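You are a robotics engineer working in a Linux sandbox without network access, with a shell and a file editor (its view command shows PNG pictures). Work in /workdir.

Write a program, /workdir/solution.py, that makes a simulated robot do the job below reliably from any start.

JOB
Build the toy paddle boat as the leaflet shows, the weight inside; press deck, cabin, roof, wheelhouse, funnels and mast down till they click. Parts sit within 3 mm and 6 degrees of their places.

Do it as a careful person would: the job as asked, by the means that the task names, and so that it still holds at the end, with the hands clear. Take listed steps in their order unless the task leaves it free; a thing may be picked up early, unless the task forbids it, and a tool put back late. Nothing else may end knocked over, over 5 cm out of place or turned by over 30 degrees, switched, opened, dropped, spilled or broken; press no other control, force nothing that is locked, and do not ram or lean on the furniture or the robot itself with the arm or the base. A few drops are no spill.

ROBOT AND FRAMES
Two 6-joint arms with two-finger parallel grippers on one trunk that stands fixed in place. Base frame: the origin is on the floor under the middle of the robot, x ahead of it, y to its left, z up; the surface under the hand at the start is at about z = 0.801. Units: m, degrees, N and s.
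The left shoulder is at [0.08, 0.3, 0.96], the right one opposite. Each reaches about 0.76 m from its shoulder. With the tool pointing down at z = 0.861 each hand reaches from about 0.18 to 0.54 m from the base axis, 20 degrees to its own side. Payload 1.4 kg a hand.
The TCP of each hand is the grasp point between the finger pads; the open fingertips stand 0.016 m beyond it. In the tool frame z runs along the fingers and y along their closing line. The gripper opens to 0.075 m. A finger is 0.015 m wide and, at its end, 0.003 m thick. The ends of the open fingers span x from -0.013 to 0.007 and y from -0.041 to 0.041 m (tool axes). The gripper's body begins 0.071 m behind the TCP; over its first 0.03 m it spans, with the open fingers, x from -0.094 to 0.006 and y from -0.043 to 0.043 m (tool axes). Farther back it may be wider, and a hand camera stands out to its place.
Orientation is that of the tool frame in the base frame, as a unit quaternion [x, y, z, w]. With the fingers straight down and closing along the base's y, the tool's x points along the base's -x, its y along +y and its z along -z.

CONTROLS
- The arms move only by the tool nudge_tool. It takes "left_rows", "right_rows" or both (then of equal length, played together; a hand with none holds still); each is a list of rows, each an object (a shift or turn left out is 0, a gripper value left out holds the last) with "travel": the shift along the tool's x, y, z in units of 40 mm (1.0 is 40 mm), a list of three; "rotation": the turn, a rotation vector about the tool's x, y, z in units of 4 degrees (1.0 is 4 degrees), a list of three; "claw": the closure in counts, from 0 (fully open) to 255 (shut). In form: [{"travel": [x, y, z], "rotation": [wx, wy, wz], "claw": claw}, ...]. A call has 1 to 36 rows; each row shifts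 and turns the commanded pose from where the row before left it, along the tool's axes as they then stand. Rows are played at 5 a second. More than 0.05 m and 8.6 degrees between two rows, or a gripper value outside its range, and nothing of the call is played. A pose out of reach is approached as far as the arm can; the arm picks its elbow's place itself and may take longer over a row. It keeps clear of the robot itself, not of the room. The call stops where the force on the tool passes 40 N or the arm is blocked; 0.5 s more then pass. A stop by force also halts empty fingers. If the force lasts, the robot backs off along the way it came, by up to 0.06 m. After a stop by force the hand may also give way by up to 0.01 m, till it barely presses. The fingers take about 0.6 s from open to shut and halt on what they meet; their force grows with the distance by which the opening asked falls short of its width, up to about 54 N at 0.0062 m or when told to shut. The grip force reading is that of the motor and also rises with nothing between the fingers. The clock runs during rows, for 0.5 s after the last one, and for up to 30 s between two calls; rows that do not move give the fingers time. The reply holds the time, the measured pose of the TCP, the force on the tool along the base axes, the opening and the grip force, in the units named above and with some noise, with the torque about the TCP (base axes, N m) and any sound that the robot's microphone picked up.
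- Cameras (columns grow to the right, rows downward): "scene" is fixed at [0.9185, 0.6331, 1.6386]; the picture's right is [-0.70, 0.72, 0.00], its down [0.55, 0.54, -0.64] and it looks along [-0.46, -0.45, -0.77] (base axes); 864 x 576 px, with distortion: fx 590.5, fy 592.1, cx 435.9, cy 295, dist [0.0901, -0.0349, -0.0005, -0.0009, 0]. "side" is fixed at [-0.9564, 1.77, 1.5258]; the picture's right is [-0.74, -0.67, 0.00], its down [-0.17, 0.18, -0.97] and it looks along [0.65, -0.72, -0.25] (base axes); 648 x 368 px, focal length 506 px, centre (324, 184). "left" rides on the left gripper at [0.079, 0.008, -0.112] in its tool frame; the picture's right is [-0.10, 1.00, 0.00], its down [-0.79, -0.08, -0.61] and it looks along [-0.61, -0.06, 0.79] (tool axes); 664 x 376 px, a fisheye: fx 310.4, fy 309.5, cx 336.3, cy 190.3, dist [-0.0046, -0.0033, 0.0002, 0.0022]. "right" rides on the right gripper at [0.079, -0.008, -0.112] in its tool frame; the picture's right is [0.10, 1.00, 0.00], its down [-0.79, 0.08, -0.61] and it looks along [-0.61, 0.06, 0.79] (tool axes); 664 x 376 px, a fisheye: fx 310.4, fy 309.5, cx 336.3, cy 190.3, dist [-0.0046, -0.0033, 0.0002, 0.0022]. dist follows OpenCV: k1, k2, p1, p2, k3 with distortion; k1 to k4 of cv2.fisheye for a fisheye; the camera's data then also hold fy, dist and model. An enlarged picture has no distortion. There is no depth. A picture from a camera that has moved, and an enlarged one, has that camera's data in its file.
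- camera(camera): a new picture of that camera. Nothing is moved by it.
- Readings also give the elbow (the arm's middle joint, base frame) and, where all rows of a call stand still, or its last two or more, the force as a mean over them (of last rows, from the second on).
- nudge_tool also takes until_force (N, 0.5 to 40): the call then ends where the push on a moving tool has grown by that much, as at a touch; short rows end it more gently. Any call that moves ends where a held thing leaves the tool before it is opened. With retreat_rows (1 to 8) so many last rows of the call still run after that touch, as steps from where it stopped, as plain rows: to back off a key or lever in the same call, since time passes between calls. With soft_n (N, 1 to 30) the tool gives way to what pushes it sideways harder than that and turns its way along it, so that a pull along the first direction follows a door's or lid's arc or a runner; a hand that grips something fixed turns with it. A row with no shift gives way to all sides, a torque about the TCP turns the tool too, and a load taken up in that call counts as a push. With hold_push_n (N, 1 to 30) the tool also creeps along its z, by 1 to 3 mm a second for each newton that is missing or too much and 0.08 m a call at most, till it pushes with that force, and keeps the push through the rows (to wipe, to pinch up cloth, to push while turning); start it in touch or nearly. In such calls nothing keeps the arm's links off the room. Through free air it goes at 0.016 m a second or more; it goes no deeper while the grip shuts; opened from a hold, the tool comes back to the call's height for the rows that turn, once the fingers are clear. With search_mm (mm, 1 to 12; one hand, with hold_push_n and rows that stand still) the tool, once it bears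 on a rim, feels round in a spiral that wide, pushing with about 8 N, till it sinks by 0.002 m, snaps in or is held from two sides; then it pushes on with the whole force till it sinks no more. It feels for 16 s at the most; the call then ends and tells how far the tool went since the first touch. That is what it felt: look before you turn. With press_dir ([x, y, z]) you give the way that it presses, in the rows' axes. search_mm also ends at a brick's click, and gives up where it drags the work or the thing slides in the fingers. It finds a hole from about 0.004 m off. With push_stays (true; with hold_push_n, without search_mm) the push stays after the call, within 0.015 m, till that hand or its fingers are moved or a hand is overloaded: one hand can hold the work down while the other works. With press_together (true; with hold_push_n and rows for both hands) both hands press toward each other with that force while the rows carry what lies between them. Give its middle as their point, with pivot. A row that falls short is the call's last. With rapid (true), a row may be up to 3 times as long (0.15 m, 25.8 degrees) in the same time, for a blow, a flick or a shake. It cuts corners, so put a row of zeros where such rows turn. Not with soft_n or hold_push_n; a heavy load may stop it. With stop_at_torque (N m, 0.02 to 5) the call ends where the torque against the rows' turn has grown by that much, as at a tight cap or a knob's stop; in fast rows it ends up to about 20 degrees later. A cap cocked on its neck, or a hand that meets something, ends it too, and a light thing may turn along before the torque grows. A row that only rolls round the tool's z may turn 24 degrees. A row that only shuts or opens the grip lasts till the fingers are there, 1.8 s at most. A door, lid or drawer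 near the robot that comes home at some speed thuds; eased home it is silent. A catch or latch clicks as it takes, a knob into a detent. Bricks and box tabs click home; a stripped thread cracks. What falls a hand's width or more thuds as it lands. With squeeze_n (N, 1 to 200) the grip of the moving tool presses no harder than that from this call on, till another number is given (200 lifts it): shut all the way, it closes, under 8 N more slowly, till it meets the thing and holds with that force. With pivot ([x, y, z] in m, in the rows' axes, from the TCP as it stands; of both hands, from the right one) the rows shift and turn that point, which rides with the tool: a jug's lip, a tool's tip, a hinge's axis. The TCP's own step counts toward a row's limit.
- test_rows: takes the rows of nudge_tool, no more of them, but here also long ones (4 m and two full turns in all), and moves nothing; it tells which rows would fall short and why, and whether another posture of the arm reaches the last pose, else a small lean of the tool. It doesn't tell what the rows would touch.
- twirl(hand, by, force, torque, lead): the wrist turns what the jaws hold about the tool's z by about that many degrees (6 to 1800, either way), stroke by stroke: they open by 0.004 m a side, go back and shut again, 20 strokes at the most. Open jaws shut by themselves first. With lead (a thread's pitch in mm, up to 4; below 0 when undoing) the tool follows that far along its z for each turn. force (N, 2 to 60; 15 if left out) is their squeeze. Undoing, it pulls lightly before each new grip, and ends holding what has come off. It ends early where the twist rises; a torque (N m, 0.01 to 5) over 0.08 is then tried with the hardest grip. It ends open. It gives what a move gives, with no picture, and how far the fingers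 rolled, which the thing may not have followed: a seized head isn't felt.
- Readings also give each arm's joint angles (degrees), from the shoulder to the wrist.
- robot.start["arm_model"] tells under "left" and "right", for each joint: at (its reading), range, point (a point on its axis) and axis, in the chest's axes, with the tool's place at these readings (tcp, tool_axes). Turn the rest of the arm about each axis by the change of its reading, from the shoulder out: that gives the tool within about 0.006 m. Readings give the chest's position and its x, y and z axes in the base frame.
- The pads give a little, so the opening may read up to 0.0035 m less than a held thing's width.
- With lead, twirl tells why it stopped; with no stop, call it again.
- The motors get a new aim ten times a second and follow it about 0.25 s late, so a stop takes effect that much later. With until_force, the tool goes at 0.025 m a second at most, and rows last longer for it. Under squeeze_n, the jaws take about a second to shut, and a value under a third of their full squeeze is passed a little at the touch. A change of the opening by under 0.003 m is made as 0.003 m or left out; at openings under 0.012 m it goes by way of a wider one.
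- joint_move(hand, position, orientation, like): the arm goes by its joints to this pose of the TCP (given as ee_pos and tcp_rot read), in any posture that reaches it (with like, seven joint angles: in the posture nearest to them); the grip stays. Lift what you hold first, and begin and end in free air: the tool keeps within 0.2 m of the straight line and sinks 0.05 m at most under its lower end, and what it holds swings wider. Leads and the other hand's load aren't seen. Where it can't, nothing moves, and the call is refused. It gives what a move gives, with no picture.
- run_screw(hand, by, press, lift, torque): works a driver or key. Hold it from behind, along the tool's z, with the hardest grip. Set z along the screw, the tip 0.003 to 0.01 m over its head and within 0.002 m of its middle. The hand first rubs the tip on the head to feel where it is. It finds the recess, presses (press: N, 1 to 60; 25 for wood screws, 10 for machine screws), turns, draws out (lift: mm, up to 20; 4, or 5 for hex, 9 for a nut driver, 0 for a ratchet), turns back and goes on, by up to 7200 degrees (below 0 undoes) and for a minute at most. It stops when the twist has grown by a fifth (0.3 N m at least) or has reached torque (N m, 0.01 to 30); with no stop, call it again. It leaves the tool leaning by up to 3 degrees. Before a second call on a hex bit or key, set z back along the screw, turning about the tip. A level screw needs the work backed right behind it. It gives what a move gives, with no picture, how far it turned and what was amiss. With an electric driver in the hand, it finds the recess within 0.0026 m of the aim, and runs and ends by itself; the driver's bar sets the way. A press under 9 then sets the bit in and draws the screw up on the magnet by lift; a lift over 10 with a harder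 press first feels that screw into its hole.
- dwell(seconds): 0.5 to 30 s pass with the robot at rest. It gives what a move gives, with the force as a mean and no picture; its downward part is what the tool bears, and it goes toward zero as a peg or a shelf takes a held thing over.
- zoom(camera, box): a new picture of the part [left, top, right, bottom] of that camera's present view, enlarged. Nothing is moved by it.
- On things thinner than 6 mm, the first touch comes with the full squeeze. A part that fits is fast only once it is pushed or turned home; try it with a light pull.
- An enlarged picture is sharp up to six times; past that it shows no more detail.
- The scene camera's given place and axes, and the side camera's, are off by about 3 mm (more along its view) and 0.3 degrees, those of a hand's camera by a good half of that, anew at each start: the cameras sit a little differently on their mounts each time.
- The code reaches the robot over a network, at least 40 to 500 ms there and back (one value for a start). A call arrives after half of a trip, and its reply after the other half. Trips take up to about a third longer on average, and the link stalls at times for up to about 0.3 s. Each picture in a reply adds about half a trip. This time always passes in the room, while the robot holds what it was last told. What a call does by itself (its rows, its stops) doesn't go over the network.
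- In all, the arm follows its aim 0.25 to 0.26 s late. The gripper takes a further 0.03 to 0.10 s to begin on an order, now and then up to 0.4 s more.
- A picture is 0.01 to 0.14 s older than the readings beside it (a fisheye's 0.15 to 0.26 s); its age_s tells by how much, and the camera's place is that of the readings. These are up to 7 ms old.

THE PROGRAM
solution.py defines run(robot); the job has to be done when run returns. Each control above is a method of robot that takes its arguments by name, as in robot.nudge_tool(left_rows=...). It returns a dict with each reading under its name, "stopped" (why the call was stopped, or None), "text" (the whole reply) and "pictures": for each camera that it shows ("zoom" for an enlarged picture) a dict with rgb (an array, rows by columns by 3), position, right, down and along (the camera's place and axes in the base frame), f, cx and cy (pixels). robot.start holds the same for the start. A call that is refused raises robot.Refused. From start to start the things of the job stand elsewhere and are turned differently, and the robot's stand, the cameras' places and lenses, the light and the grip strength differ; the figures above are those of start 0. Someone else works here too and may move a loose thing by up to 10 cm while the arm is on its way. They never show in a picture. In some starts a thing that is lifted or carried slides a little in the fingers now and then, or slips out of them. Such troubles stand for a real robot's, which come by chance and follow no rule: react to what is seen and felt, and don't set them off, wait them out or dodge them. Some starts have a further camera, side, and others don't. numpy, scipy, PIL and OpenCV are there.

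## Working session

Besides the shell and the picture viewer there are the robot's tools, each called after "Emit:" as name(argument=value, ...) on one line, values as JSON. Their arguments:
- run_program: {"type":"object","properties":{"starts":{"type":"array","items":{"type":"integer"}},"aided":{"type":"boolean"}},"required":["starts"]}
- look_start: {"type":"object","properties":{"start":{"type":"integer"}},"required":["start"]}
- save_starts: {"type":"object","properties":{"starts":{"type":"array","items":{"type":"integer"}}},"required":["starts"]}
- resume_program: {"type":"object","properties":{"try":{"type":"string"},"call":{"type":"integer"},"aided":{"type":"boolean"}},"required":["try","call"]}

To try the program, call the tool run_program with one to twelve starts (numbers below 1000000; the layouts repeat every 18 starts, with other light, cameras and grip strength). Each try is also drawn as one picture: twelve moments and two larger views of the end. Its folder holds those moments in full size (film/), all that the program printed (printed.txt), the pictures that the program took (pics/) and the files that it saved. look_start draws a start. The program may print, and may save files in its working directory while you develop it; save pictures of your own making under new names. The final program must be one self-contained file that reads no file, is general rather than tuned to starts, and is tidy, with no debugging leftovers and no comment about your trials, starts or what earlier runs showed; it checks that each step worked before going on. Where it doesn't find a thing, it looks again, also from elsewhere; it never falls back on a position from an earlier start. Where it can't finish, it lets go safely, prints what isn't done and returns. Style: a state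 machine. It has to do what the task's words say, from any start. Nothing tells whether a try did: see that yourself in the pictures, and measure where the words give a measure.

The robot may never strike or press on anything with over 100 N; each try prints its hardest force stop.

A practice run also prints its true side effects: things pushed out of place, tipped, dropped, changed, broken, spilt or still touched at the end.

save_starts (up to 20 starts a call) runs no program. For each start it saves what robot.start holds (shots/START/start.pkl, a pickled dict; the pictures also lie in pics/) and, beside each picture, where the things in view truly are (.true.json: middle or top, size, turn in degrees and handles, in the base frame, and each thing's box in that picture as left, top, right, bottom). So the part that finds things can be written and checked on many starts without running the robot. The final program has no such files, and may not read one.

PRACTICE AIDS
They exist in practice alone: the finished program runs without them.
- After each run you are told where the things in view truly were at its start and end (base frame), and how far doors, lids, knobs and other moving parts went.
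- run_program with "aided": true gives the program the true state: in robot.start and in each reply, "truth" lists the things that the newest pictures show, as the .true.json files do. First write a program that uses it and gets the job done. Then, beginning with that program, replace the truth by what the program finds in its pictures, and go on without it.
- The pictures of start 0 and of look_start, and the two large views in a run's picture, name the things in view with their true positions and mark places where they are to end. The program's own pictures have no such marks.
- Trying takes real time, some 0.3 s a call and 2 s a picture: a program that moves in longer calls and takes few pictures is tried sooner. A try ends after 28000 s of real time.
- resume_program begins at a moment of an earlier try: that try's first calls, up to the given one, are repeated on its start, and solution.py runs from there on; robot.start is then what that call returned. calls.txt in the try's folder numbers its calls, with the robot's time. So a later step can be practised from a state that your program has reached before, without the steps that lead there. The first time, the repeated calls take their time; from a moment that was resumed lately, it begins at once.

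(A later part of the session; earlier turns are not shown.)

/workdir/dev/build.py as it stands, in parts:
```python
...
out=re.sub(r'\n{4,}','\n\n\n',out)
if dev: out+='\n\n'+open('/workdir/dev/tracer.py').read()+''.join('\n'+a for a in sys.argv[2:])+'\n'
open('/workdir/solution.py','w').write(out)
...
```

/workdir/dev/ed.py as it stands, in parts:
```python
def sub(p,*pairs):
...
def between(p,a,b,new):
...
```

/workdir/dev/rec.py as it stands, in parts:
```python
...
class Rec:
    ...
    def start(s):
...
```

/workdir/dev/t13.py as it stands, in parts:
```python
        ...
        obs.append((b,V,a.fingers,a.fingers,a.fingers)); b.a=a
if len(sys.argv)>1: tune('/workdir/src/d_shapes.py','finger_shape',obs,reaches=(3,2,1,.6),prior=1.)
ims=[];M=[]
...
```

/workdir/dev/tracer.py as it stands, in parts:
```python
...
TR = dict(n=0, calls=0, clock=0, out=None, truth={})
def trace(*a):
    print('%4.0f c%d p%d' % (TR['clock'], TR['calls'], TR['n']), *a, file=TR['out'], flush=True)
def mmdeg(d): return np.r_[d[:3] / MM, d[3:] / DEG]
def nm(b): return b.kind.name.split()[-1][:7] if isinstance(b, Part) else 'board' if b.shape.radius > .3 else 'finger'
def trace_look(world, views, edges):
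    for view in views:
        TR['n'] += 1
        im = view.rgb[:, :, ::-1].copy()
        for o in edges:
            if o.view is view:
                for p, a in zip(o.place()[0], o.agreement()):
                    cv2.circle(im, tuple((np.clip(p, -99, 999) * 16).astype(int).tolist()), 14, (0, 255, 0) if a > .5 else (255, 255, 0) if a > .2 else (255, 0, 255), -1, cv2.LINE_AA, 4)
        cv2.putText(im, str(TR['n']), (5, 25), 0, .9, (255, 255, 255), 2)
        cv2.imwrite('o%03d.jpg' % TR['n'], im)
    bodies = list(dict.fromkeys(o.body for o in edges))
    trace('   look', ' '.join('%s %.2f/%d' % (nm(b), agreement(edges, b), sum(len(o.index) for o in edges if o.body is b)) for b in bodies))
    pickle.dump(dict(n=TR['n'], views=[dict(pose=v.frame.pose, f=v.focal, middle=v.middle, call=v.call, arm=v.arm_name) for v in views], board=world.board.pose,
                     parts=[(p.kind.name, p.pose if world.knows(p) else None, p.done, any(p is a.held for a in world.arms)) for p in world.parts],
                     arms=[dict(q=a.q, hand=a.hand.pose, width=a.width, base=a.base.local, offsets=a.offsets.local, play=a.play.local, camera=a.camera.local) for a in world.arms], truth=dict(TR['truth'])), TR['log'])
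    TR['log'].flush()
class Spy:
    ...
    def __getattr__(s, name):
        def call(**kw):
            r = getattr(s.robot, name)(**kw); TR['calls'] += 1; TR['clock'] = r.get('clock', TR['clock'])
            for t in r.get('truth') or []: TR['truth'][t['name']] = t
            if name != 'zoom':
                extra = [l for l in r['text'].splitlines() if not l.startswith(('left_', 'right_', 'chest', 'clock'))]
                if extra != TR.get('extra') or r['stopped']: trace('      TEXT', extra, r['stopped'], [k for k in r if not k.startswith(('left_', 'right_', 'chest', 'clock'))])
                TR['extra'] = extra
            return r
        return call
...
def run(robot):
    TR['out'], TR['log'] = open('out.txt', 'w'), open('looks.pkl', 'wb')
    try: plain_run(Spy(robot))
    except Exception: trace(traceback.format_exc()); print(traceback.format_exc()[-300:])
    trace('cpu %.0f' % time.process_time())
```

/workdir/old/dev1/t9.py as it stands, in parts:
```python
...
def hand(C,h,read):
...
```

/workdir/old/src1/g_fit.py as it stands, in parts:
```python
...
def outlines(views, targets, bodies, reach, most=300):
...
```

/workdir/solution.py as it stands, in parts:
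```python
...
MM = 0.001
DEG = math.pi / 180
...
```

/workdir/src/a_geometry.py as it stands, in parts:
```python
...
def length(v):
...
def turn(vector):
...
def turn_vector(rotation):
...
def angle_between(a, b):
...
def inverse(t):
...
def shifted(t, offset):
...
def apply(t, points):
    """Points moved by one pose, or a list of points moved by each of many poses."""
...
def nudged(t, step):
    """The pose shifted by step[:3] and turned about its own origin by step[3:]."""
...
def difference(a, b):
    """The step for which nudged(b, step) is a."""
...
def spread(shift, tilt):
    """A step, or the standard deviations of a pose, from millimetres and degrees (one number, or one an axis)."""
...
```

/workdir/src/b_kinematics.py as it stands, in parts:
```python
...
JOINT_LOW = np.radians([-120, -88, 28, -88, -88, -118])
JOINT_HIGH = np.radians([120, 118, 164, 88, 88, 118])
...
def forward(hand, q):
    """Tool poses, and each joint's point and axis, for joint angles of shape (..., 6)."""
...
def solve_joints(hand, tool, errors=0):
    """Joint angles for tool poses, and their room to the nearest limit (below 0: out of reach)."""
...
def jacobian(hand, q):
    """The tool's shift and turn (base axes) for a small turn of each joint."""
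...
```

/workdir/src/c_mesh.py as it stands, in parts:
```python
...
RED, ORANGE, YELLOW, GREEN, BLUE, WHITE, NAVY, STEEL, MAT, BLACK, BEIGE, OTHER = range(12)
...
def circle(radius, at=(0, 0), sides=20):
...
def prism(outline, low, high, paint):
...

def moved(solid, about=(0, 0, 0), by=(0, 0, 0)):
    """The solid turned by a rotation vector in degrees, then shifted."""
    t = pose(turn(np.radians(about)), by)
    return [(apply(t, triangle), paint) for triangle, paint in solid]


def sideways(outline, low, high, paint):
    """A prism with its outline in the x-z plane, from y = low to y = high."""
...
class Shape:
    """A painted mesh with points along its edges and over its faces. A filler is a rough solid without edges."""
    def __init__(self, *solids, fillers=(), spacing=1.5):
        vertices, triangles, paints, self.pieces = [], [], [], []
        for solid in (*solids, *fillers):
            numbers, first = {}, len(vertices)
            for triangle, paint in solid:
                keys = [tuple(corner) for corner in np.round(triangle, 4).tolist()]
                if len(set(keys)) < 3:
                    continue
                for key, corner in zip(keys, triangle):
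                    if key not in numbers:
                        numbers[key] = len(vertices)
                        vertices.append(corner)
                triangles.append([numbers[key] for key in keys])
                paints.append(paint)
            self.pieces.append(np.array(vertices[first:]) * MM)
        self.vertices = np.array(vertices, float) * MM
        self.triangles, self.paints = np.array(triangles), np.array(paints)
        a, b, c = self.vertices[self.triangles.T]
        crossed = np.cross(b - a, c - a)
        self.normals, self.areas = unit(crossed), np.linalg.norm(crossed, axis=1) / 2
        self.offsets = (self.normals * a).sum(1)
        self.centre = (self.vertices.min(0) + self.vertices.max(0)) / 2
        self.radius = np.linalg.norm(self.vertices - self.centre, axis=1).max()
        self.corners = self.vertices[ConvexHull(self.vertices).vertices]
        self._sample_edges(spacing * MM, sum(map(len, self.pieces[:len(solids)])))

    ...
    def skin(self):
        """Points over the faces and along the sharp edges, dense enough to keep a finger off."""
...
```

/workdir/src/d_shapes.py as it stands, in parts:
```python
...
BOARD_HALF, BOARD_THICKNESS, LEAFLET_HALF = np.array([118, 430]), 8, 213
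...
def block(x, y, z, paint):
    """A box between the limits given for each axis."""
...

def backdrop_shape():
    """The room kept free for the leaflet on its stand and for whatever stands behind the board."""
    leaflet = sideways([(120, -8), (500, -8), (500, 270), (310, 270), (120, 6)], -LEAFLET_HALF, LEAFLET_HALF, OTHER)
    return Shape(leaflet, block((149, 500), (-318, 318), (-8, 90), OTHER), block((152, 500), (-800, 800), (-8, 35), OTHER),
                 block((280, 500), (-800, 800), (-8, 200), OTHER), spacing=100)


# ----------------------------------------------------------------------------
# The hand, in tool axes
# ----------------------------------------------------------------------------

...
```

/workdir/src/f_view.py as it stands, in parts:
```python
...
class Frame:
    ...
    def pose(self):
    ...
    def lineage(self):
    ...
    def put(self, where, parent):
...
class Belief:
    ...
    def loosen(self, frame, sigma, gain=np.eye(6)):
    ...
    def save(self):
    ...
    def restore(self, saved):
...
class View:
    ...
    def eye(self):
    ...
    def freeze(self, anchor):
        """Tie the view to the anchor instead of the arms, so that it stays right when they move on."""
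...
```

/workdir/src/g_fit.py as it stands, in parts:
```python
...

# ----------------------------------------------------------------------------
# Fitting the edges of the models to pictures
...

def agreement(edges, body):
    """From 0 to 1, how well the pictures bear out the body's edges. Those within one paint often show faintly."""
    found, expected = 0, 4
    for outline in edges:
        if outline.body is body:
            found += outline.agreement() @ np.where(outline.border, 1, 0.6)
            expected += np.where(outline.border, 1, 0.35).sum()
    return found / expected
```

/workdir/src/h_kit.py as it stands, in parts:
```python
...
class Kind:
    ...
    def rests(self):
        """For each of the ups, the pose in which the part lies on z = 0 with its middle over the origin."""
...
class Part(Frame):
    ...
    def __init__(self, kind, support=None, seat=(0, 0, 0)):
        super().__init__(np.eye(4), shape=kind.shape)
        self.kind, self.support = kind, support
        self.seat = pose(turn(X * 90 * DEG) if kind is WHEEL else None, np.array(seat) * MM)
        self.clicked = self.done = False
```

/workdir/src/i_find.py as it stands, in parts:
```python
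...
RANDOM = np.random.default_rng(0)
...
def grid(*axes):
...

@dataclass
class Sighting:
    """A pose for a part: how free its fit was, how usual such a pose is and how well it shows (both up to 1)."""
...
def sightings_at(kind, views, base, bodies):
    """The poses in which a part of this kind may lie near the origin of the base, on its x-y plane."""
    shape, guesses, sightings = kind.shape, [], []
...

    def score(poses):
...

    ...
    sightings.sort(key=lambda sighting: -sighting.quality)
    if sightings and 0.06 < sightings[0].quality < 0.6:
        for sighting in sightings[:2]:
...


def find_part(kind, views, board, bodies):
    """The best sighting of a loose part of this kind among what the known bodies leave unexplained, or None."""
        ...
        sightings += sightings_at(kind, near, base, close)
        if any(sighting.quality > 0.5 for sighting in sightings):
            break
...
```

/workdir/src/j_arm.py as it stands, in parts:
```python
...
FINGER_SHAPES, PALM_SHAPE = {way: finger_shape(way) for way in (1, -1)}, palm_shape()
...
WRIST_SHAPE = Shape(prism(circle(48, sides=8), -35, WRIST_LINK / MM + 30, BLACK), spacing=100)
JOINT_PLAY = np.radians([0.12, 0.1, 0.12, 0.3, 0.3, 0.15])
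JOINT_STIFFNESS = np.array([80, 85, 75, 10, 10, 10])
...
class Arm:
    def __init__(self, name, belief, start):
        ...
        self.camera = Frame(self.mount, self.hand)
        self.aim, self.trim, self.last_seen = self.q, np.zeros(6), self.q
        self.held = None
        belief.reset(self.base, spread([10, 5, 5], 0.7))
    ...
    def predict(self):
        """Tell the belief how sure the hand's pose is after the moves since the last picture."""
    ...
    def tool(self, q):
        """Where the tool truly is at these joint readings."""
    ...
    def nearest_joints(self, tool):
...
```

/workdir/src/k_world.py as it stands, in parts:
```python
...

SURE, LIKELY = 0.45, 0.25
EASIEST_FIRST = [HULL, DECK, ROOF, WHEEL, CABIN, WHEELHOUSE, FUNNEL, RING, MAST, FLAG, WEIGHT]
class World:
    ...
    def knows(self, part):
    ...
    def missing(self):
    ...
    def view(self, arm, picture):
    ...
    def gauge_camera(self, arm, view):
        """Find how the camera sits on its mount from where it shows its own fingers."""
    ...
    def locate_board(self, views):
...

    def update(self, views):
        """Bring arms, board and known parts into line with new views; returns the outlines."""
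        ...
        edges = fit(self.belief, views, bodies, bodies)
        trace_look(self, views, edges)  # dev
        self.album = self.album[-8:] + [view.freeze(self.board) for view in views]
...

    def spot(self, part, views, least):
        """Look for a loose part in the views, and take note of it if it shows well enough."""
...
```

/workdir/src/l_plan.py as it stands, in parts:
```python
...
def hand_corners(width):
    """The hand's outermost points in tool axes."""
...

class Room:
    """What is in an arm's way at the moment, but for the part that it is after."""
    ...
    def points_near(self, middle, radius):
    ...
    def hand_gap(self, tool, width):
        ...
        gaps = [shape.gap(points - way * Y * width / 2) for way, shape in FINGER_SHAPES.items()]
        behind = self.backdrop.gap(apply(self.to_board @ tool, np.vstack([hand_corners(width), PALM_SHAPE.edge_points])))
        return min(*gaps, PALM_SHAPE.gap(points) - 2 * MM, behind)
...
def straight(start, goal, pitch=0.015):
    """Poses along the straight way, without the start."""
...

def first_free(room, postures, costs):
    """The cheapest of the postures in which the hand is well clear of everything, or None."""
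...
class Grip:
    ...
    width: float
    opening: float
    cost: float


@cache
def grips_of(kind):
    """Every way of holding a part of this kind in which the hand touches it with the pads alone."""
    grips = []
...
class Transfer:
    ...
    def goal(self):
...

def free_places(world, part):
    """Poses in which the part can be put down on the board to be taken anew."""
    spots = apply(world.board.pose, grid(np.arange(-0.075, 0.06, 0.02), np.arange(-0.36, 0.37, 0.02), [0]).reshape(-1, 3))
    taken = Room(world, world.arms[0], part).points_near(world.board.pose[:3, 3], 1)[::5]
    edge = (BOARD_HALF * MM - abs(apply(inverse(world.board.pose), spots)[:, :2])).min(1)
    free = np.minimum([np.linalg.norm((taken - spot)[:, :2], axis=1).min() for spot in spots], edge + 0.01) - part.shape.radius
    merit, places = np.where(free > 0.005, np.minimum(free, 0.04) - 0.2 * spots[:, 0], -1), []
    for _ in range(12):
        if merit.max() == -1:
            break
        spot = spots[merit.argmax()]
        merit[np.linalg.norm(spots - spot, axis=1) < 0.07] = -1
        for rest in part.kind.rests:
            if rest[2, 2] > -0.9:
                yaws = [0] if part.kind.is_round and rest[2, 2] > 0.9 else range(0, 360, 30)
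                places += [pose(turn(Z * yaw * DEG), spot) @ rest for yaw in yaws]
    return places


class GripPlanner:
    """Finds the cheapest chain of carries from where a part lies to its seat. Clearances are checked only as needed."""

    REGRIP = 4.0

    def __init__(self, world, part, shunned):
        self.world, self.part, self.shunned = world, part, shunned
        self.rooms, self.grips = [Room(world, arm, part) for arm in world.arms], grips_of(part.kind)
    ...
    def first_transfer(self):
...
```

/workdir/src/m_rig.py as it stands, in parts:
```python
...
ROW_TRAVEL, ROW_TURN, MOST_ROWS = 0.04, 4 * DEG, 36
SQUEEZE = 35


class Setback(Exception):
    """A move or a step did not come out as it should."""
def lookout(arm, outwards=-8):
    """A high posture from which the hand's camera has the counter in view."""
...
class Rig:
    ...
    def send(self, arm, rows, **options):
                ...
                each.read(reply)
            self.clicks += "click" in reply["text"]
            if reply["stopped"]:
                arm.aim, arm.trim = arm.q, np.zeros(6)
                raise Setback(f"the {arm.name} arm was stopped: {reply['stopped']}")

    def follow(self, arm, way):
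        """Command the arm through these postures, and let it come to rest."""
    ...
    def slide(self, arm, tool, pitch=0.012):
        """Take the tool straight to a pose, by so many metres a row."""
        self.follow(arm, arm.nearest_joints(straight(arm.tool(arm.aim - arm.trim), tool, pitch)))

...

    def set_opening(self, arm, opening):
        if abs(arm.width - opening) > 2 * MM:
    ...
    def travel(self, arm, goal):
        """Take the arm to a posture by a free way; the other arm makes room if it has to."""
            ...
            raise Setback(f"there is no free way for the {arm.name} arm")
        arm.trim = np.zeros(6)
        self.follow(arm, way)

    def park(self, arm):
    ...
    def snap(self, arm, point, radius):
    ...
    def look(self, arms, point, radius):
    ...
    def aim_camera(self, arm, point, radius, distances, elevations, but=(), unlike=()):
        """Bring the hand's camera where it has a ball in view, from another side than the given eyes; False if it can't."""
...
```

```bash
cd /workdir/dev && python - <<'EOF'
from ed import *
sub('m_rig.py','self.clicks += "click" in reply["text"]','self.clicks += any(sound in str(reply.get("heard")) for sound in ("snap", "click"))',
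 "arm.aim, arm.trim = arm.q, np.zeros(6)","arm.aim, arm.target, arm.trim = arm.q, arm.q, np.zeros(6)")
between('m_rig.py','    def follow(self','    def set_opening','''    def command(self, arm, aims):
        """Send the arm's command through these postures, and let the arm come to rest."""
        aims = np.clip(aims, JOINT_LOW, JOINT_HIGH)
        rows, last = [], forward(arm.name, arm.aim)[0]
        for target in forward(arm.name, aims)[0]:
            for step in straight(last, target, 0.045):
                change, last = inverse(last) @ step, step
                rows.append({"travel": (change[:3, 3] / ROW_TRAVEL).tolist(),
                             "rotation": (turn_vector(change[:3, :3]) / ROW_TURN).tolist()})
        arm.aim = aims[-1]
        self.send(arm, rows + [{}])

    def follow(self, arm, way):
        arm.target, arm.trim = way[-1], np.zeros(6)
        self.command(arm, way)

    def slide(self, arm, tool, pitch=0.008):
        """Take the tool straight to a pose, by so many metres a row, leading it by the arm's trim."""
        way = arm.nearest_joints(straight(arm.tool(arm.target), tool, pitch))
        arm.target = way[-1]
        self.command(arm, solve_joints(arm.name, nudged(forward(arm.name, way)[0], arm.trim))[0])
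        trace("      move", arm.name, len(way), "miss", mmdeg(difference(arm.tool(arm.q), tool)), "trim", mmdeg(arm.trim), "F", arm.force)  # dev

    def ease(self, arm, tool):
        """A step through free air. The joints trail alike while they keep going one way, so the lag is the next trim."""
        self.slide(arm, tool, 0.006)
        lag = difference(*forward(arm.name, [arm.aim, arm.q])[0])
        arm.trim = np.clip(0.2 * arm.trim + 0.8 * lag, -MOST_TRIM, MOST_TRIM)

    def push_down(self, arm, point):
        """Press down at a point, harder by steps, till it clicks. The soft joints are wound up so as not to push sideways."""
        clicks, relaxed = self.clicks, arm.aim
        for force in PUSHES:
            wrench = force * np.r_[-Z, np.cross(point - arm.hand.pose[:3, 3], -Z)]
            wound = arm.q + wrench @ jacobian(arm.name, arm.q + arm.errors) / JOINT_STIFFNESS
            self.command(arm, np.linspace(arm.aim, wound, 4)[1:])
            trace("      pushed", force, arm.force, mmdeg(difference(arm.hand.pose, arm.tool(arm.target))))  # dev
            if self.clicks > clicks or length((arm.hand.pose - arm.tool(arm.target))[:3, 3]) > (8 + 0.6 * force) * MM:
                break
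        self.command(arm, np.linspace(arm.aim, relaxed, 5)[1:])

''')
sub('m_rig.py','SQUEEZE = 35\n','SQUEEZE, PUSHES, MOST_TRIM = 40, (9, 16, 22, 28, 34), spread([5, 5, 10], 1.2)\n',
"        arm.trim = np.zeros(6)\n        self.follow","        self.follow","                arm.trim = np.zeros(6)\n                self.follow","                self.follow")
sub('j_arm.py',"self.aim, self.trim, self.last_seen = self.q, np.zeros(6), self.q\n        self.held = None","self.aim = self.target = self.last_seen = self.q\n        self.trim, self.held = np.zeros(6), None",
"JOINT_PLAY = np.radians([0.12, 0.1, 0.12, 0.3, 0.3, 0.15])","JOINT_PLAY = np.radians([0.2, 0.2, 0.25, 0.4, 0.4, 0.25])")
sub('c_mesh.py',"        vertices, triangles, paints, self.pieces = [], [], [], []\n","        self.solids, self.fillers = solids, fillers\n        vertices, triangles, paints, self.pieces = [], [], [], []\n",
'''def moved(solid, about=(0, 0, 0), by=(0, 0, 0)):
    """The solid turned by a rotation vector in degrees, then shifted."""
    t = pose(turn(np.radians(about)), by)
    return [(apply(t, triangle), paint) for triangle, paint in solid]
''','''def moved(solid, about=(0, 0, 0), by=(0, 0, 0)):
    """The solid turned by a rotation vector in degrees, then shifted."""
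    t = pose(turn(np.radians(about)), by)
    return [(apply(t, triangle), paint) for triangle, paint in solid]
''')
sub('g_fit.py','''def agreement(edges, body):''','''def showing(edges, body):
    """How many pieces of the body's border should show."""
    return sum(outline.border.sum() for outline in edges if outline.body is body)


def agreement(edges, body):''')
sub('h_kit.py',"        self.clicked = self.done = False\n",'''        self.clicked = self.done = False
        self.last_place = np.zeros(3)

    def misfit(self):
        """How far the part is from its seat, and by what angle it is turned from it."""
        seats, where = self.support.pose @ self.seat @ self.kind.turns, self.pose
        seat = seats[np.argmax((seats[:, :3, :3] * where[:3, :3]).sum((1, 2)))]
        angle = angle_between(seat[:3, 2], where[:3, 2]) if self.kind.is_round else length(difference(where, seat)[3:])
        return length(self.centre - apply(seat, self.shape.centre)), angle


def joined_kind(parts):
    """The first of the parts with the others on it, as one thing to look for."""
    solids, fillers = [], []
    for part in parts:
        step = difference(inverse(parts[0].pose) @ part.pose, np.eye(4))
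        solids += [moved(solid, step[3:] / DEG, step[:3] / MM) for solid in part.shape.solids]
        fillers += [moved(solid, step[3:] / DEG, step[:3] / MM) for solid in part.shape.fillers]
    return Kind("boat", Shape(*solids, fillers=fillers, spacing=2.5), [RED, YELLOW], [Z])
''')
between('k_world.py','    def update(self',None,'''    def forget(self, part):
        part.last_place = part.centre
        part.put(part.pose, None)

    def update(self, views):
        """Bring arms, board and known parts into line with new views; returns the outlines.

        A part that doesn't show where it should gets more freedom, and if that doesn't help it is looked for anew.
        """
        for arm in self.arms:
            arm.predict()
        self.belief.loosen(self.board, spread([0.4, 0.4, 0.02], [0, 0, 0.05]))
        for part in self.known:
            self.belief.loosen(part, spread([0.6, 0.6, 0.1], [0.1, 0.1, 0.6]) if part.parent is self.board else spread(0.12, 0.2))
        edges = self.refit(views, 0.4, lambda part: self.belief.loosen(part, spread([5, 5, 2], [4, 4, 10]) if part.parent is self.board else spread(4, 9)),
                           0.22, self.forget)
        trace_look(self, views, edges)  # dev
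        self.album = self.album[-6:] + [view.freeze(self.board) for view in views]
        return edges

    def spot(self, part, views, least, near=None):
        """Look for a loose part in the views, and take note of it if it shows well enough."""
        riders = [body for body in self.parts if part in body.lineage()]
        bodies = [self.board, self.fittings, *[body for body in self.known if body not in riders]]
        sighting = find_part(joined_kind(riders) if riders[1:] else part.kind, views, self.board, bodies)
        trace("  spot", nm(part), sighting and ("%.2f" % sighting.quality, (inverse(self.board.pose) @ sighting.pose)[:3, 3] / MM, sighting.pose[2, :3]))  # dev
        if sighting is None or sighting.quality < least:
            return None
        self.place(part, sighting.pose, self.board, sighting.sigma)
        return sighting
''')
between('k_world.py','        edges = self.refit','        trace_look(self, views','''        for least, remedy in ((DOUBTFUL, self.unsettle), (ABSENT, self.forget), (0, None)):
            before, bodies = self.belief.save(), [self.board, *self.known]
            edges = fit(self.belief, views, bodies, bodies)
            amiss = [part for part in self.known if not part.done and showing(edges, part) > 50 and agreement(edges, part) < least]
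            if not amiss:
                break
            trace("   amiss", [(nm(p), round(agreement(edges, p), 2)) for p in amiss])  # dev
            self.belief.restore(before)
            for part in amiss:
                remedy(part)
''')
sub('k_world.py','''    def forget(self, part):
        part.last_place = part.centre
        part.put(part.pose, None)
''','''    def unsettle(self, part):
        self.belief.loosen(part, spread([5, 5, 1.5], [3, 3, 10]) if part.parent is self.board else spread(4, 9))

    def forget(self, part):
        if all(arm.held is not part for arm in self.arms):
            part.put(part.pose, None)
''',"SURE, LIKELY = 0.45, 0.25","SURE, DOUBTFUL, LIKELY, ABSENT = 0.55, 0.42, 0.33, 0.25",
"    def spot(self, part, views, least, near=None):","    def spot(self, part, views, least):")
sub('h_kit.py',"        self.last_place = np.zeros(3)\n","")
sub('i_find.py','if any(sighting.quality > 0.5 for','if any(sighting.quality > 0.6 for','0.06 < sightings[0].quality < 0.6:','0.12 < sightings[0].quality < 0.7:')
EOF
cat > ../src/n_machine.py <<'EOF'
from m_rig import *  # build: drop


# ----------------------------------------------------------------------------
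# The state machine
# ----------------------------------------------------------------------------

class State(Enum):
    SURVEY = auto()
    CHOOSE = auto()
    SEARCH = auto()
    FETCH = auto()
    SET_DOWN = auto()
    FIT = auto()
    PRESS = auto()
    CHECK = auto()
    RECOVER = auto()
    FINISH = auto()
    END = auto()


STAND_OFF = 0.045
MOST_ATTEMPTS = 9


def backed_off(tool, by=STAND_OFF):
    return shifted(tool, -by * tool[:3, 2])


class Builder:
    def __init__(self, robot):
        self.world = World(robot.start)
        self.rig = Rig(robot, self.world)
        self.part = self.transfer = None
        self.shunned, self.attempts, self.sought = [], 0, set()

    def run(self):
        state = State.SURVEY
        while state is not State.END:
            trace(state.name, self.part and nm(self.part))  # dev
            try:
                state = getattr(self, state.name.lower())()
            except Setback as setback:
                trace("SETBACK", setback)  # dev
                state = State.RECOVER

    def survey(self):
        world, rig = self.world, self.rig
        for arm in world.arms:
            rig.slide(arm, shifted(arm.hand.pose, Z * max(0, 1.0 - arm.hand.pose[2, 3])), 0.03)
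            rig.follow(arm, np.linspace(arm.aim, lookout(arm), 8)[1:])
            world.gauge_camera(arm, rig.snap(arm, arm.hand.pose[:3, 3], 0.055))
        views = [rig.snap(arm, apply(arm.camera.pose, (0, -0.5, 1)), 2) for arm in world.arms]
        world.locate_board(views)
        world.update(views)
        self.spot_all(world.missing[:5], SURE)
        for y in (0.12, 0.37, -0.12, -0.37):
            self.look_over(apply(world.board.pose, (0, y, 0)), 0.18)
        self.spot_all(world.missing, SURE)
        self.spot_all(world.missing, LIKELY)
        return State.CHOOSE

    def look_over(self, point, radius):
        """Look down on a place with the nearer hand."""
        world, rig = self.world, self.rig
        arm = world.arms[int(point[1] < 0)]
        if length(world.other(arm).hand.pose[:3, 3] - point) < 0.3:
            rig.park(world.other(arm))
        if rig.aim_camera(arm, point, radius / 2, (0.3, 0.36, 0.45), (45, 57, 69), world.known, [arm.camera.pose[:3, 3], point - X]):
            rig.look([arm], point, radius)

    def spot_all(self, parts, least):
        for part in parts:
            self.world.spot(part, self.world.album, least)

    def choose(self):
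        world = self.world
        part = next((part for part in world.parts[1:] if not part.done), None)
        if part is not self.part:
            self.part, self.shunned, self.attempts = part, [], 0
        self.attempts += 1
        if part is None or self.attempts > MOST_ATTEMPTS:
            return State.FINISH
        self.sought -= {part, world.hull}
        if set(world.missing) - self.sought:
            return State.SEARCH
        self.transfer = GripPlanner(world, part, self.shunned).first_transfer()
        return State.FETCH if self.transfer else State.FINISH

    def search(self):
        """Look for a missing part where it was last seen, then all along the board."""
        world = self.world
        part = next(part for part in world.missing if part not in self.sought)
        self.sought.add(part)
        world.album.clear()
        places = [apply(world.board.pose, (0, y + RANDOM.uniform(-0.03, 0.03), 0)) for y in np.linspace(-0.4, 0.4, 5)]
        for place in sorted(places, key=lambda place: length(place - part.centre)):
            self.look_over(place, 0.18)
            if world.spot(part, world.album[-1:], SURE):
                break
        else:
            world.spot(part, world.album, LIKELY)
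        self.spot_all(world.missing, SURE)
        self.sought &= set(world.missing)
        return State.CHOOSE

    def fetch(self):
        world, rig, part, transfer, arm = self.world, self.rig, self.part, self.transfer, self.transfer.arm
        planned = part.pose @ transfer.grasp
        rig.set_opening(arm, transfer.grip.opening)
        rig.travel(arm, arm.nearest_joints(backed_off(planned)))
        world.belief.loosen(part, spread([2, 2, 0.5], [1, 1, 3]))
        for margin, distances in ((0.06, (0.03, 0.018)), (0.025, (0.008, 0))):
            shown = agreement(rig.look([arm], part.centre, part.shape.radius + margin), part)
            if shown < SURE and part.parent in (world.board, None):
                world.spot(part, world.album[-1:], max(shown, LIKELY))
            if not world.knows(part) or length(difference(part.pose @ transfer.grasp, planned) / spread(12, 12)) > 1:
                trace("  MOVED", mmdeg(difference(part.pose @ transfer.grasp, planned)))  # dev
                rig.slide(arm, backed_off(planned))
                return State.CHOOSE
            for distance in distances:
                rig.ease(arm, backed_off(part.pose @ transfer.grasp, distance))
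        miss = difference(inverse(arm.hand.pose) @ part.pose @ transfer.grasp, np.eye(4))
        trace("  grasp miss", mmdeg(miss))  # dev
        self.shunned.append(planned)
        rig.set_opening(arm, 0)
        if not transfer.grip.fits(arm.width):
            raise Setback(f"the fingers missed the {part.kind.name}")
        arm.held = part
        in_hand = nudged(np.eye(4), miss * (1, 0, 1, 0, 1, 0)) @ inverse(transfer.grasp)
        world.place(part, arm.hand.pose @ in_hand, arm.hand, spread([1.5, 0.7, 1.5], 2.5))
        rig.slide(arm, shifted(arm.hand.pose, Z * 0.035))
        return State.SET_DOWN if transfer.onto is world.board else State.FIT

    def over(self, height):
        """The tool's pose with the held part so high above its goal."""
        if not self.world.knows(self.transfer.onto):
            raise Setback("the boat is not where it was")
        return shifted(self.transfer.goal, Z * height) @ inverse(self.part.local)

    def let_go(self):
        part, transfer, arm = self.part, self.transfer, self.transfer.arm
        self.rig.set_opening(arm, transfer.grip.opening)
        arm.held = None
        self.world.place(part, transfer.goal, transfer.onto, spread(1.5, 3))
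        self.rig.slide(arm, backed_off(arm.hand.pose))

    def set_down(self):
        rig, part, arm = self.rig, self.part, self.transfer.arm
        rig.travel(arm, arm.nearest_joints(self.over(0.025)))
        rig.look([arm], part.centre, 0.15)
        for height in (12, 4):
            rig.ease(arm, self.over(height * MM))
        rig.slide(arm, self.over(-2 * MM), 0.002)
        self.let_go()
        rig.look([arm], part.centre, part.shape.radius + 0.05)
        return State.CHOOSE

    def fit(self):
        world, rig, part, transfer, arm = self.world, self.rig, self.part, self.transfer, self.transfer.arm
        kind, other = part.kind, world.other(arm)
        rig.travel(arm, arm.nearest_joints(self.over(kind.depth + 0.028)))
        mouth, radius = transfer.goal[:3, 3] + Z * kind.depth, part.shape.radius + 0.025
        watched = rig.aim_camera(other, mouth + Z * 0.012, 0.012, (0.2, 0.26, 0.33, 0.42), (15, 25, 35, 50), [part], [arm.camera.pose[:3, 3]])
        self.eyes = [arm, other] if watched else [arm]
        rig.look(self.eyes, mouth, 0.12)
        clicks = rig.clicks
        for attempt in range(4):
            for height in (18, 11):
                rig.ease(arm, self.over(kind.depth + height * MM))
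            rig.look(self.eyes, mouth + Z * 0.015, radius)
            trace("  in hand", mmdeg(difference(part.local, inverse(transfer.grasp))))  # dev
            for height in (7, 3):
                rig.ease(arm, self.over(kind.depth + height * MM))
            rig.look(self.eyes, mouth + Z * 0.01, radius)
            miss = difference(part.pose, shifted(transfer.goal, Z * kind.depth))
            trace("  above", mmdeg(miss))  # dev
            if length(miss[:2]) < (1.2 + 0.5 * attempt) * MM:
                rig.slide(arm, self.over(kind.depth + min(miss[2], 3 * MM) - 2 * MM))
                rig.slide(arm, self.over(kind.drop or -3 * MM), 0.0025)
                trace("  down", mmdeg(difference(part.pose, transfer.goal)))  # dev
                if (part.pose - transfer.goal)[2, 3] < kind.drop + 4 * MM:
                    break
            trace("  AGAIN")  # dev
            rig.slide(arm, self.over(kind.depth + 0.025))
            world.belief.loosen(part, spread(1, 2))
        else:
            raise Setback(f"the {kind.name} does not go onto its seat")
        if kind.press_points and rig.clicks == clicks:
            rig.push_down(arm, part.centre)
        part.clicked = rig.clicks > clicks
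        self.let_go()
        return State.CHECK

    def check(self):
        part = self.part
        edges = self.rig.look(self.eyes, part.centre, part.shape.radius + 0.04)
        trace("  CHECKED", nm(part), part.clicked, "%.2f" % agreement(edges, part), mmdeg(difference(part.pose, self.transfer.goal)))  # dev
        if not self.world.knows(part):
            return State.CHOOSE
        shift, angle = part.misfit()
        part.done = part.clicked or shift < 2.2 * MM and angle < 4 * DEG
        return State.CHOOSE

    def recover(self):
        world, rig = self.world, self.rig
        self.attempts += 1
        if self.transfer is None or self.attempts > MOST_ATTEMPTS:
            return State.END
        arm, grip = self.transfer.arm, self.transfer.grip
        if arm.held and grip.fits(arm.width):
            return State.END
        if arm.held:
            arm.held = None
            world.forget(self.part)
        rig.set_opening(arm, grip.opening)
        rig.slide(arm, backed_off(arm.hand.pose))
        return State.CHOOSE

    def finish(self):
        for arm in self.world.arms:
            self.rig.park(arm)
        return State.END


def run(robot):
    Builder(robot).run()
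EOF
python - <<'EOF'
from ed import *
sub('l_plan.py','''    opening: float
    cost: float

''','''    opening: float
    cost: float

    def fits(self, width):
        return -4.5 * MM < width - self.width < 3 * MM

''')
between('l_plan.py','def first_free','@dataclass\nclass Grip','')
between('l_plan.py','def free_places','class GripPlanner','''def free_places(world, part):
    """Poses in which the part can be put down on the board to be taken anew."""
    pitch, corner = 4 * MM, np.array([-0.3, -0.6, 0])

    def cells(points):
        return tuple(np.moveaxis(np.clip((points - corner)[..., :2] / pitch, 0, (149, 299)).astype(int), -1, 0))

    room, kind = Room(world, world.arms[0], part), part.kind
    free = np.ones((150, 300), np.uint8)
    free[cells(apply(room.to_board, room.points_near(world.board.pose[:3, 3], 1)))] = 0
    free[cells(np.r_[BOARD_HALF * MM, 0])[0]:] = 0
    free = cv2.distanceTransform(cv2.morphologyEx(free, cv2.MORPH_OPEN, None, iterations=2), cv2.DIST_L2, 3) * pitch
    spots, places = grid(np.arange(-0.085, 0.08, 0.01), np.arange(-0.39, 0.4, 0.01), [0]).reshape(-1, 3), []
    outline = part.shape.skin[::1 + len(part.shape.skin) // 150]
    for rest in kind.rests[kind.rests[:, 2, 2] > -0.9][:2]:
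        for yaw in [0] if kind.is_round and rest[2, 2] > 0.9 else range(0, 360, 30):
            poses = pose(turn(Z * yaw * DEG), spots) @ rest
            gaps = free[cells(apply(poses, outline))].min(1)
            merit = np.where(gaps > 8 * MM, np.minimum(gaps, 0.04) - 0.1 * abs(spots[:, 0] + 0.04), -1)
            while merit.max() > -1:
                places.append(world.board.pose @ poses[merit.argmax()])
                merit[np.linalg.norm(spots - spots[merit.argmax()], axis=1) < 0.08] = -1
    return places


''')
between('d_shapes.py','def backdrop_shape','# ------','''def backdrop_shape():
    """The room kept free for the leaflet on its stand and for the things that stand in a row behind the board."""
    leaflet = sideways([(120, -8), (500, -8), (500, 270), (310, 270), (120, 6)], -LEAFLET_HALF, LEAFLET_HALF, OTHER)
    jars = [prism(circle(radius, (177, y), 12), -8, top, OTHER) for y, radius, top in ((-286, 30, 92), (-395, 24, 30))]
    rows = [block((front, 500), span, (-8, top), OTHER) for front, span, top in
            ((157, (260, 310), 68), (153, (-560, -440), 25), (160, (-800, 800), 5), (160, (455, 800), 35), (205, (-800, 800), 40), (260, (-800, 800), 200))]
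    return Shape(leaflet, *jars, *rows, spacing=100)


''')
sub('l_plan.py',"np.vstack([hand_corners(width), PALM_SHAPE.edge_points])","hand_skin(width)",
'''class Room:''','''def hand_skin(width):
    fingers = [shape.edge_points[::5] + way * Y * width / 2 for way, shape in FINGER_SHAPES.items()]
    return np.vstack([hand_corners(width), *fingers, PALM_SHAPE.edge_points])


class Room:''')
sub('/workdir/dev/tracer.py',"""                extra = [l for l in r['text'].splitlines() if not l.startswith(('left_', 'right_', 'chest', 'clock'))]
                if extra != TR.get('extra') or r['stopped']: trace('      TEXT', extra, r['stopped'], [k for k in r if not k.startswith(('left_', 'right_', 'chest', 'clock'))])
                TR['extra'] = extra
""","""                extra = [l for l in r['text'].splitlines() if not l.startswith(('left_', 'right_', 'chest', 'clock')) and 'joints allow' not in l]
                if extra or r['stopped']: trace('      TEXT', extra, r['stopped'])
""","    try: plain_run","    pickle.dump({k: v for k, v in robot.start.items() if k != 'pictures'}, open('start.pkl', 'wb'))\n    try: plain_run",
"    print('%4.0f c%d p%d' % (TR['clock'], TR['calls'], TR['n']), *a,","    print('%4.0f c%d p%d' % (TR['clock'], TR['calls'], TR['n']), *[' '.join(str(x).replace('array', '').replace('np.float64', '').split()) if i else x for i, x in enumerate(a)],",
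"sum(len(o.index) for o in edges if o.body is b)","showing(edges, b)")
EOF
python build.py dev; timeout 500 python t15.py 0 1 2 6 8 9 10 17
```

```text
2041 lines
{'hull': 0, 'deck': 29, 'roof': 160, 'paddle wheel': 51, 'cabin': 268, 'wheelhouse': 108, 'funnel': 78, 'life ring': 72, 'mast': 54, 'flag': 664, 'weight': 252}
0  weight 2.6:Lw40/30>30 deck 1.3:Lw59/30>30 ring 3.7:Lw30/15>15 wheel 2.8:Lw42/15>47 cabin 3.5:Lw5/45>45 roof inf: wheelh 1.0:Lw33/45>45 funnel 2.8:Rw19/17>16+Rw19/14>75 funnel 2.1:Rw19/42>45+Lw19/30>30 mast 1.2:Rw12/45>45 flag 2.6:Lw14/45>45 1s
1  weight 1.9:Rw40/15>15 deck 1.2:Lw36/0>0+Rw36/15>15 ring 1.5:Rw30/0>0 wheel 2.3:Lw46/0>15 cabin 0.2:Rw48/15>15 roof 1.2:Rw18/15>15 wheelh 0.1:Rw33/15>15 funnel 2.1:Rw19/2>3+Rw19/44>45 funnel inf: mast 0.0:Rw12/0>0 flag inf: 4s
2  weight 2.7:Lw20/30>30 deck 1.1:Lw36/0>0+Rw36/0>0 ring 1.1:Rw30/0>0 wheel 2.2:Rw46/0>0 cabin 0.1:Rw48/0>0 roof 0.7:Rw56/0>0 wheelh 0.0:Rw33/0>0 funnel 1.5:Rw19/43>45 funnel 4.3:Rw19/2>3+Lw19/29>60 mast 0.0:Rw12/0>0 flag inf: 6s
6  weight 1.9:Lw40/15>15 deck 0.8:Lw36/15>15 ring 1.1:Lw30/0>0 wheel 2.2:Lw46/0>0 cabin 0.3:Rw48/0>0 roof 0.8:Rw56/15>15 wheelh 0.5:Lw33/30>30 funnel 4.6:Rw19/15>90 funnel inf: mast 0.0:Rw12/0>0 flag 1.7:Lw14/30>30 1s
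8  weight 2.7:Rw40/30>30 deck 2.7:Lw59/30>30+Rw59/30>30 ring inf: wheel 2.4:Rw46/15>15 cabin 0.6:Rw48/30>30 roof 1.6:Rw18/30>30 wheelh 0.5:Rw33/30>30 funnel 1.5:Rw19/43>45 funnel 3.5:Rw19/28>60 mast 1.4:Rw12/45>45 flag 2.7:Lw14/0>0+Rw14/45>45 2s
9  weight 1.3:Rw20/0>0 deck 1.8:Lw59/30>30+Rw36/0>0 ring 1.7:Lw30/0>0+Rw30/0>0 wheel 2.8:Lw42/15>47 cabin 0.1:Rw48/0>0 roof 1.2:Rw18/15>15 wheelh 0.0:Rw33/0>0 funnel 2.2:Rw19/18>16+Rw19/44>45 funnel 1.5:Rw19/43>45 mast 0.0:Rw12/0>0 flag 2.0:Rw14/30>30 1s
10  weight 2.0:Lw40/15>15 deck 0.6:Lw36/15>15 ring 1.1:Rw30/0>0 wheel 2.2:Lw46/0>0 cabin 0.1:Rw48/0>0 roof 0.7:Rw56/0>0 wheelh 0.1:Rw33/15>15 funnel 2.4:Rw19/43>45 funnel 1.8:Rw19/13>75 mast 0.2:Rw12/0>0 flag inf: 2s
17  weight 2.8:Lw40/45>45+Rw20/0>0 deck 1.5:Lw59/30>30 ring 1.2:Rw30/0>0 wheel 2.8:Rw46/45>15 cabin 0.1:Rw48/0>0 roof 0.7:Rw56/0>0 wheelh 0.0:Rw33/0>0 funnel 1.4:Rw19/28>60 funnel inf: mast 0.1:Rw12/0>0 flag 1.4:Rw14/30>30 3s
```

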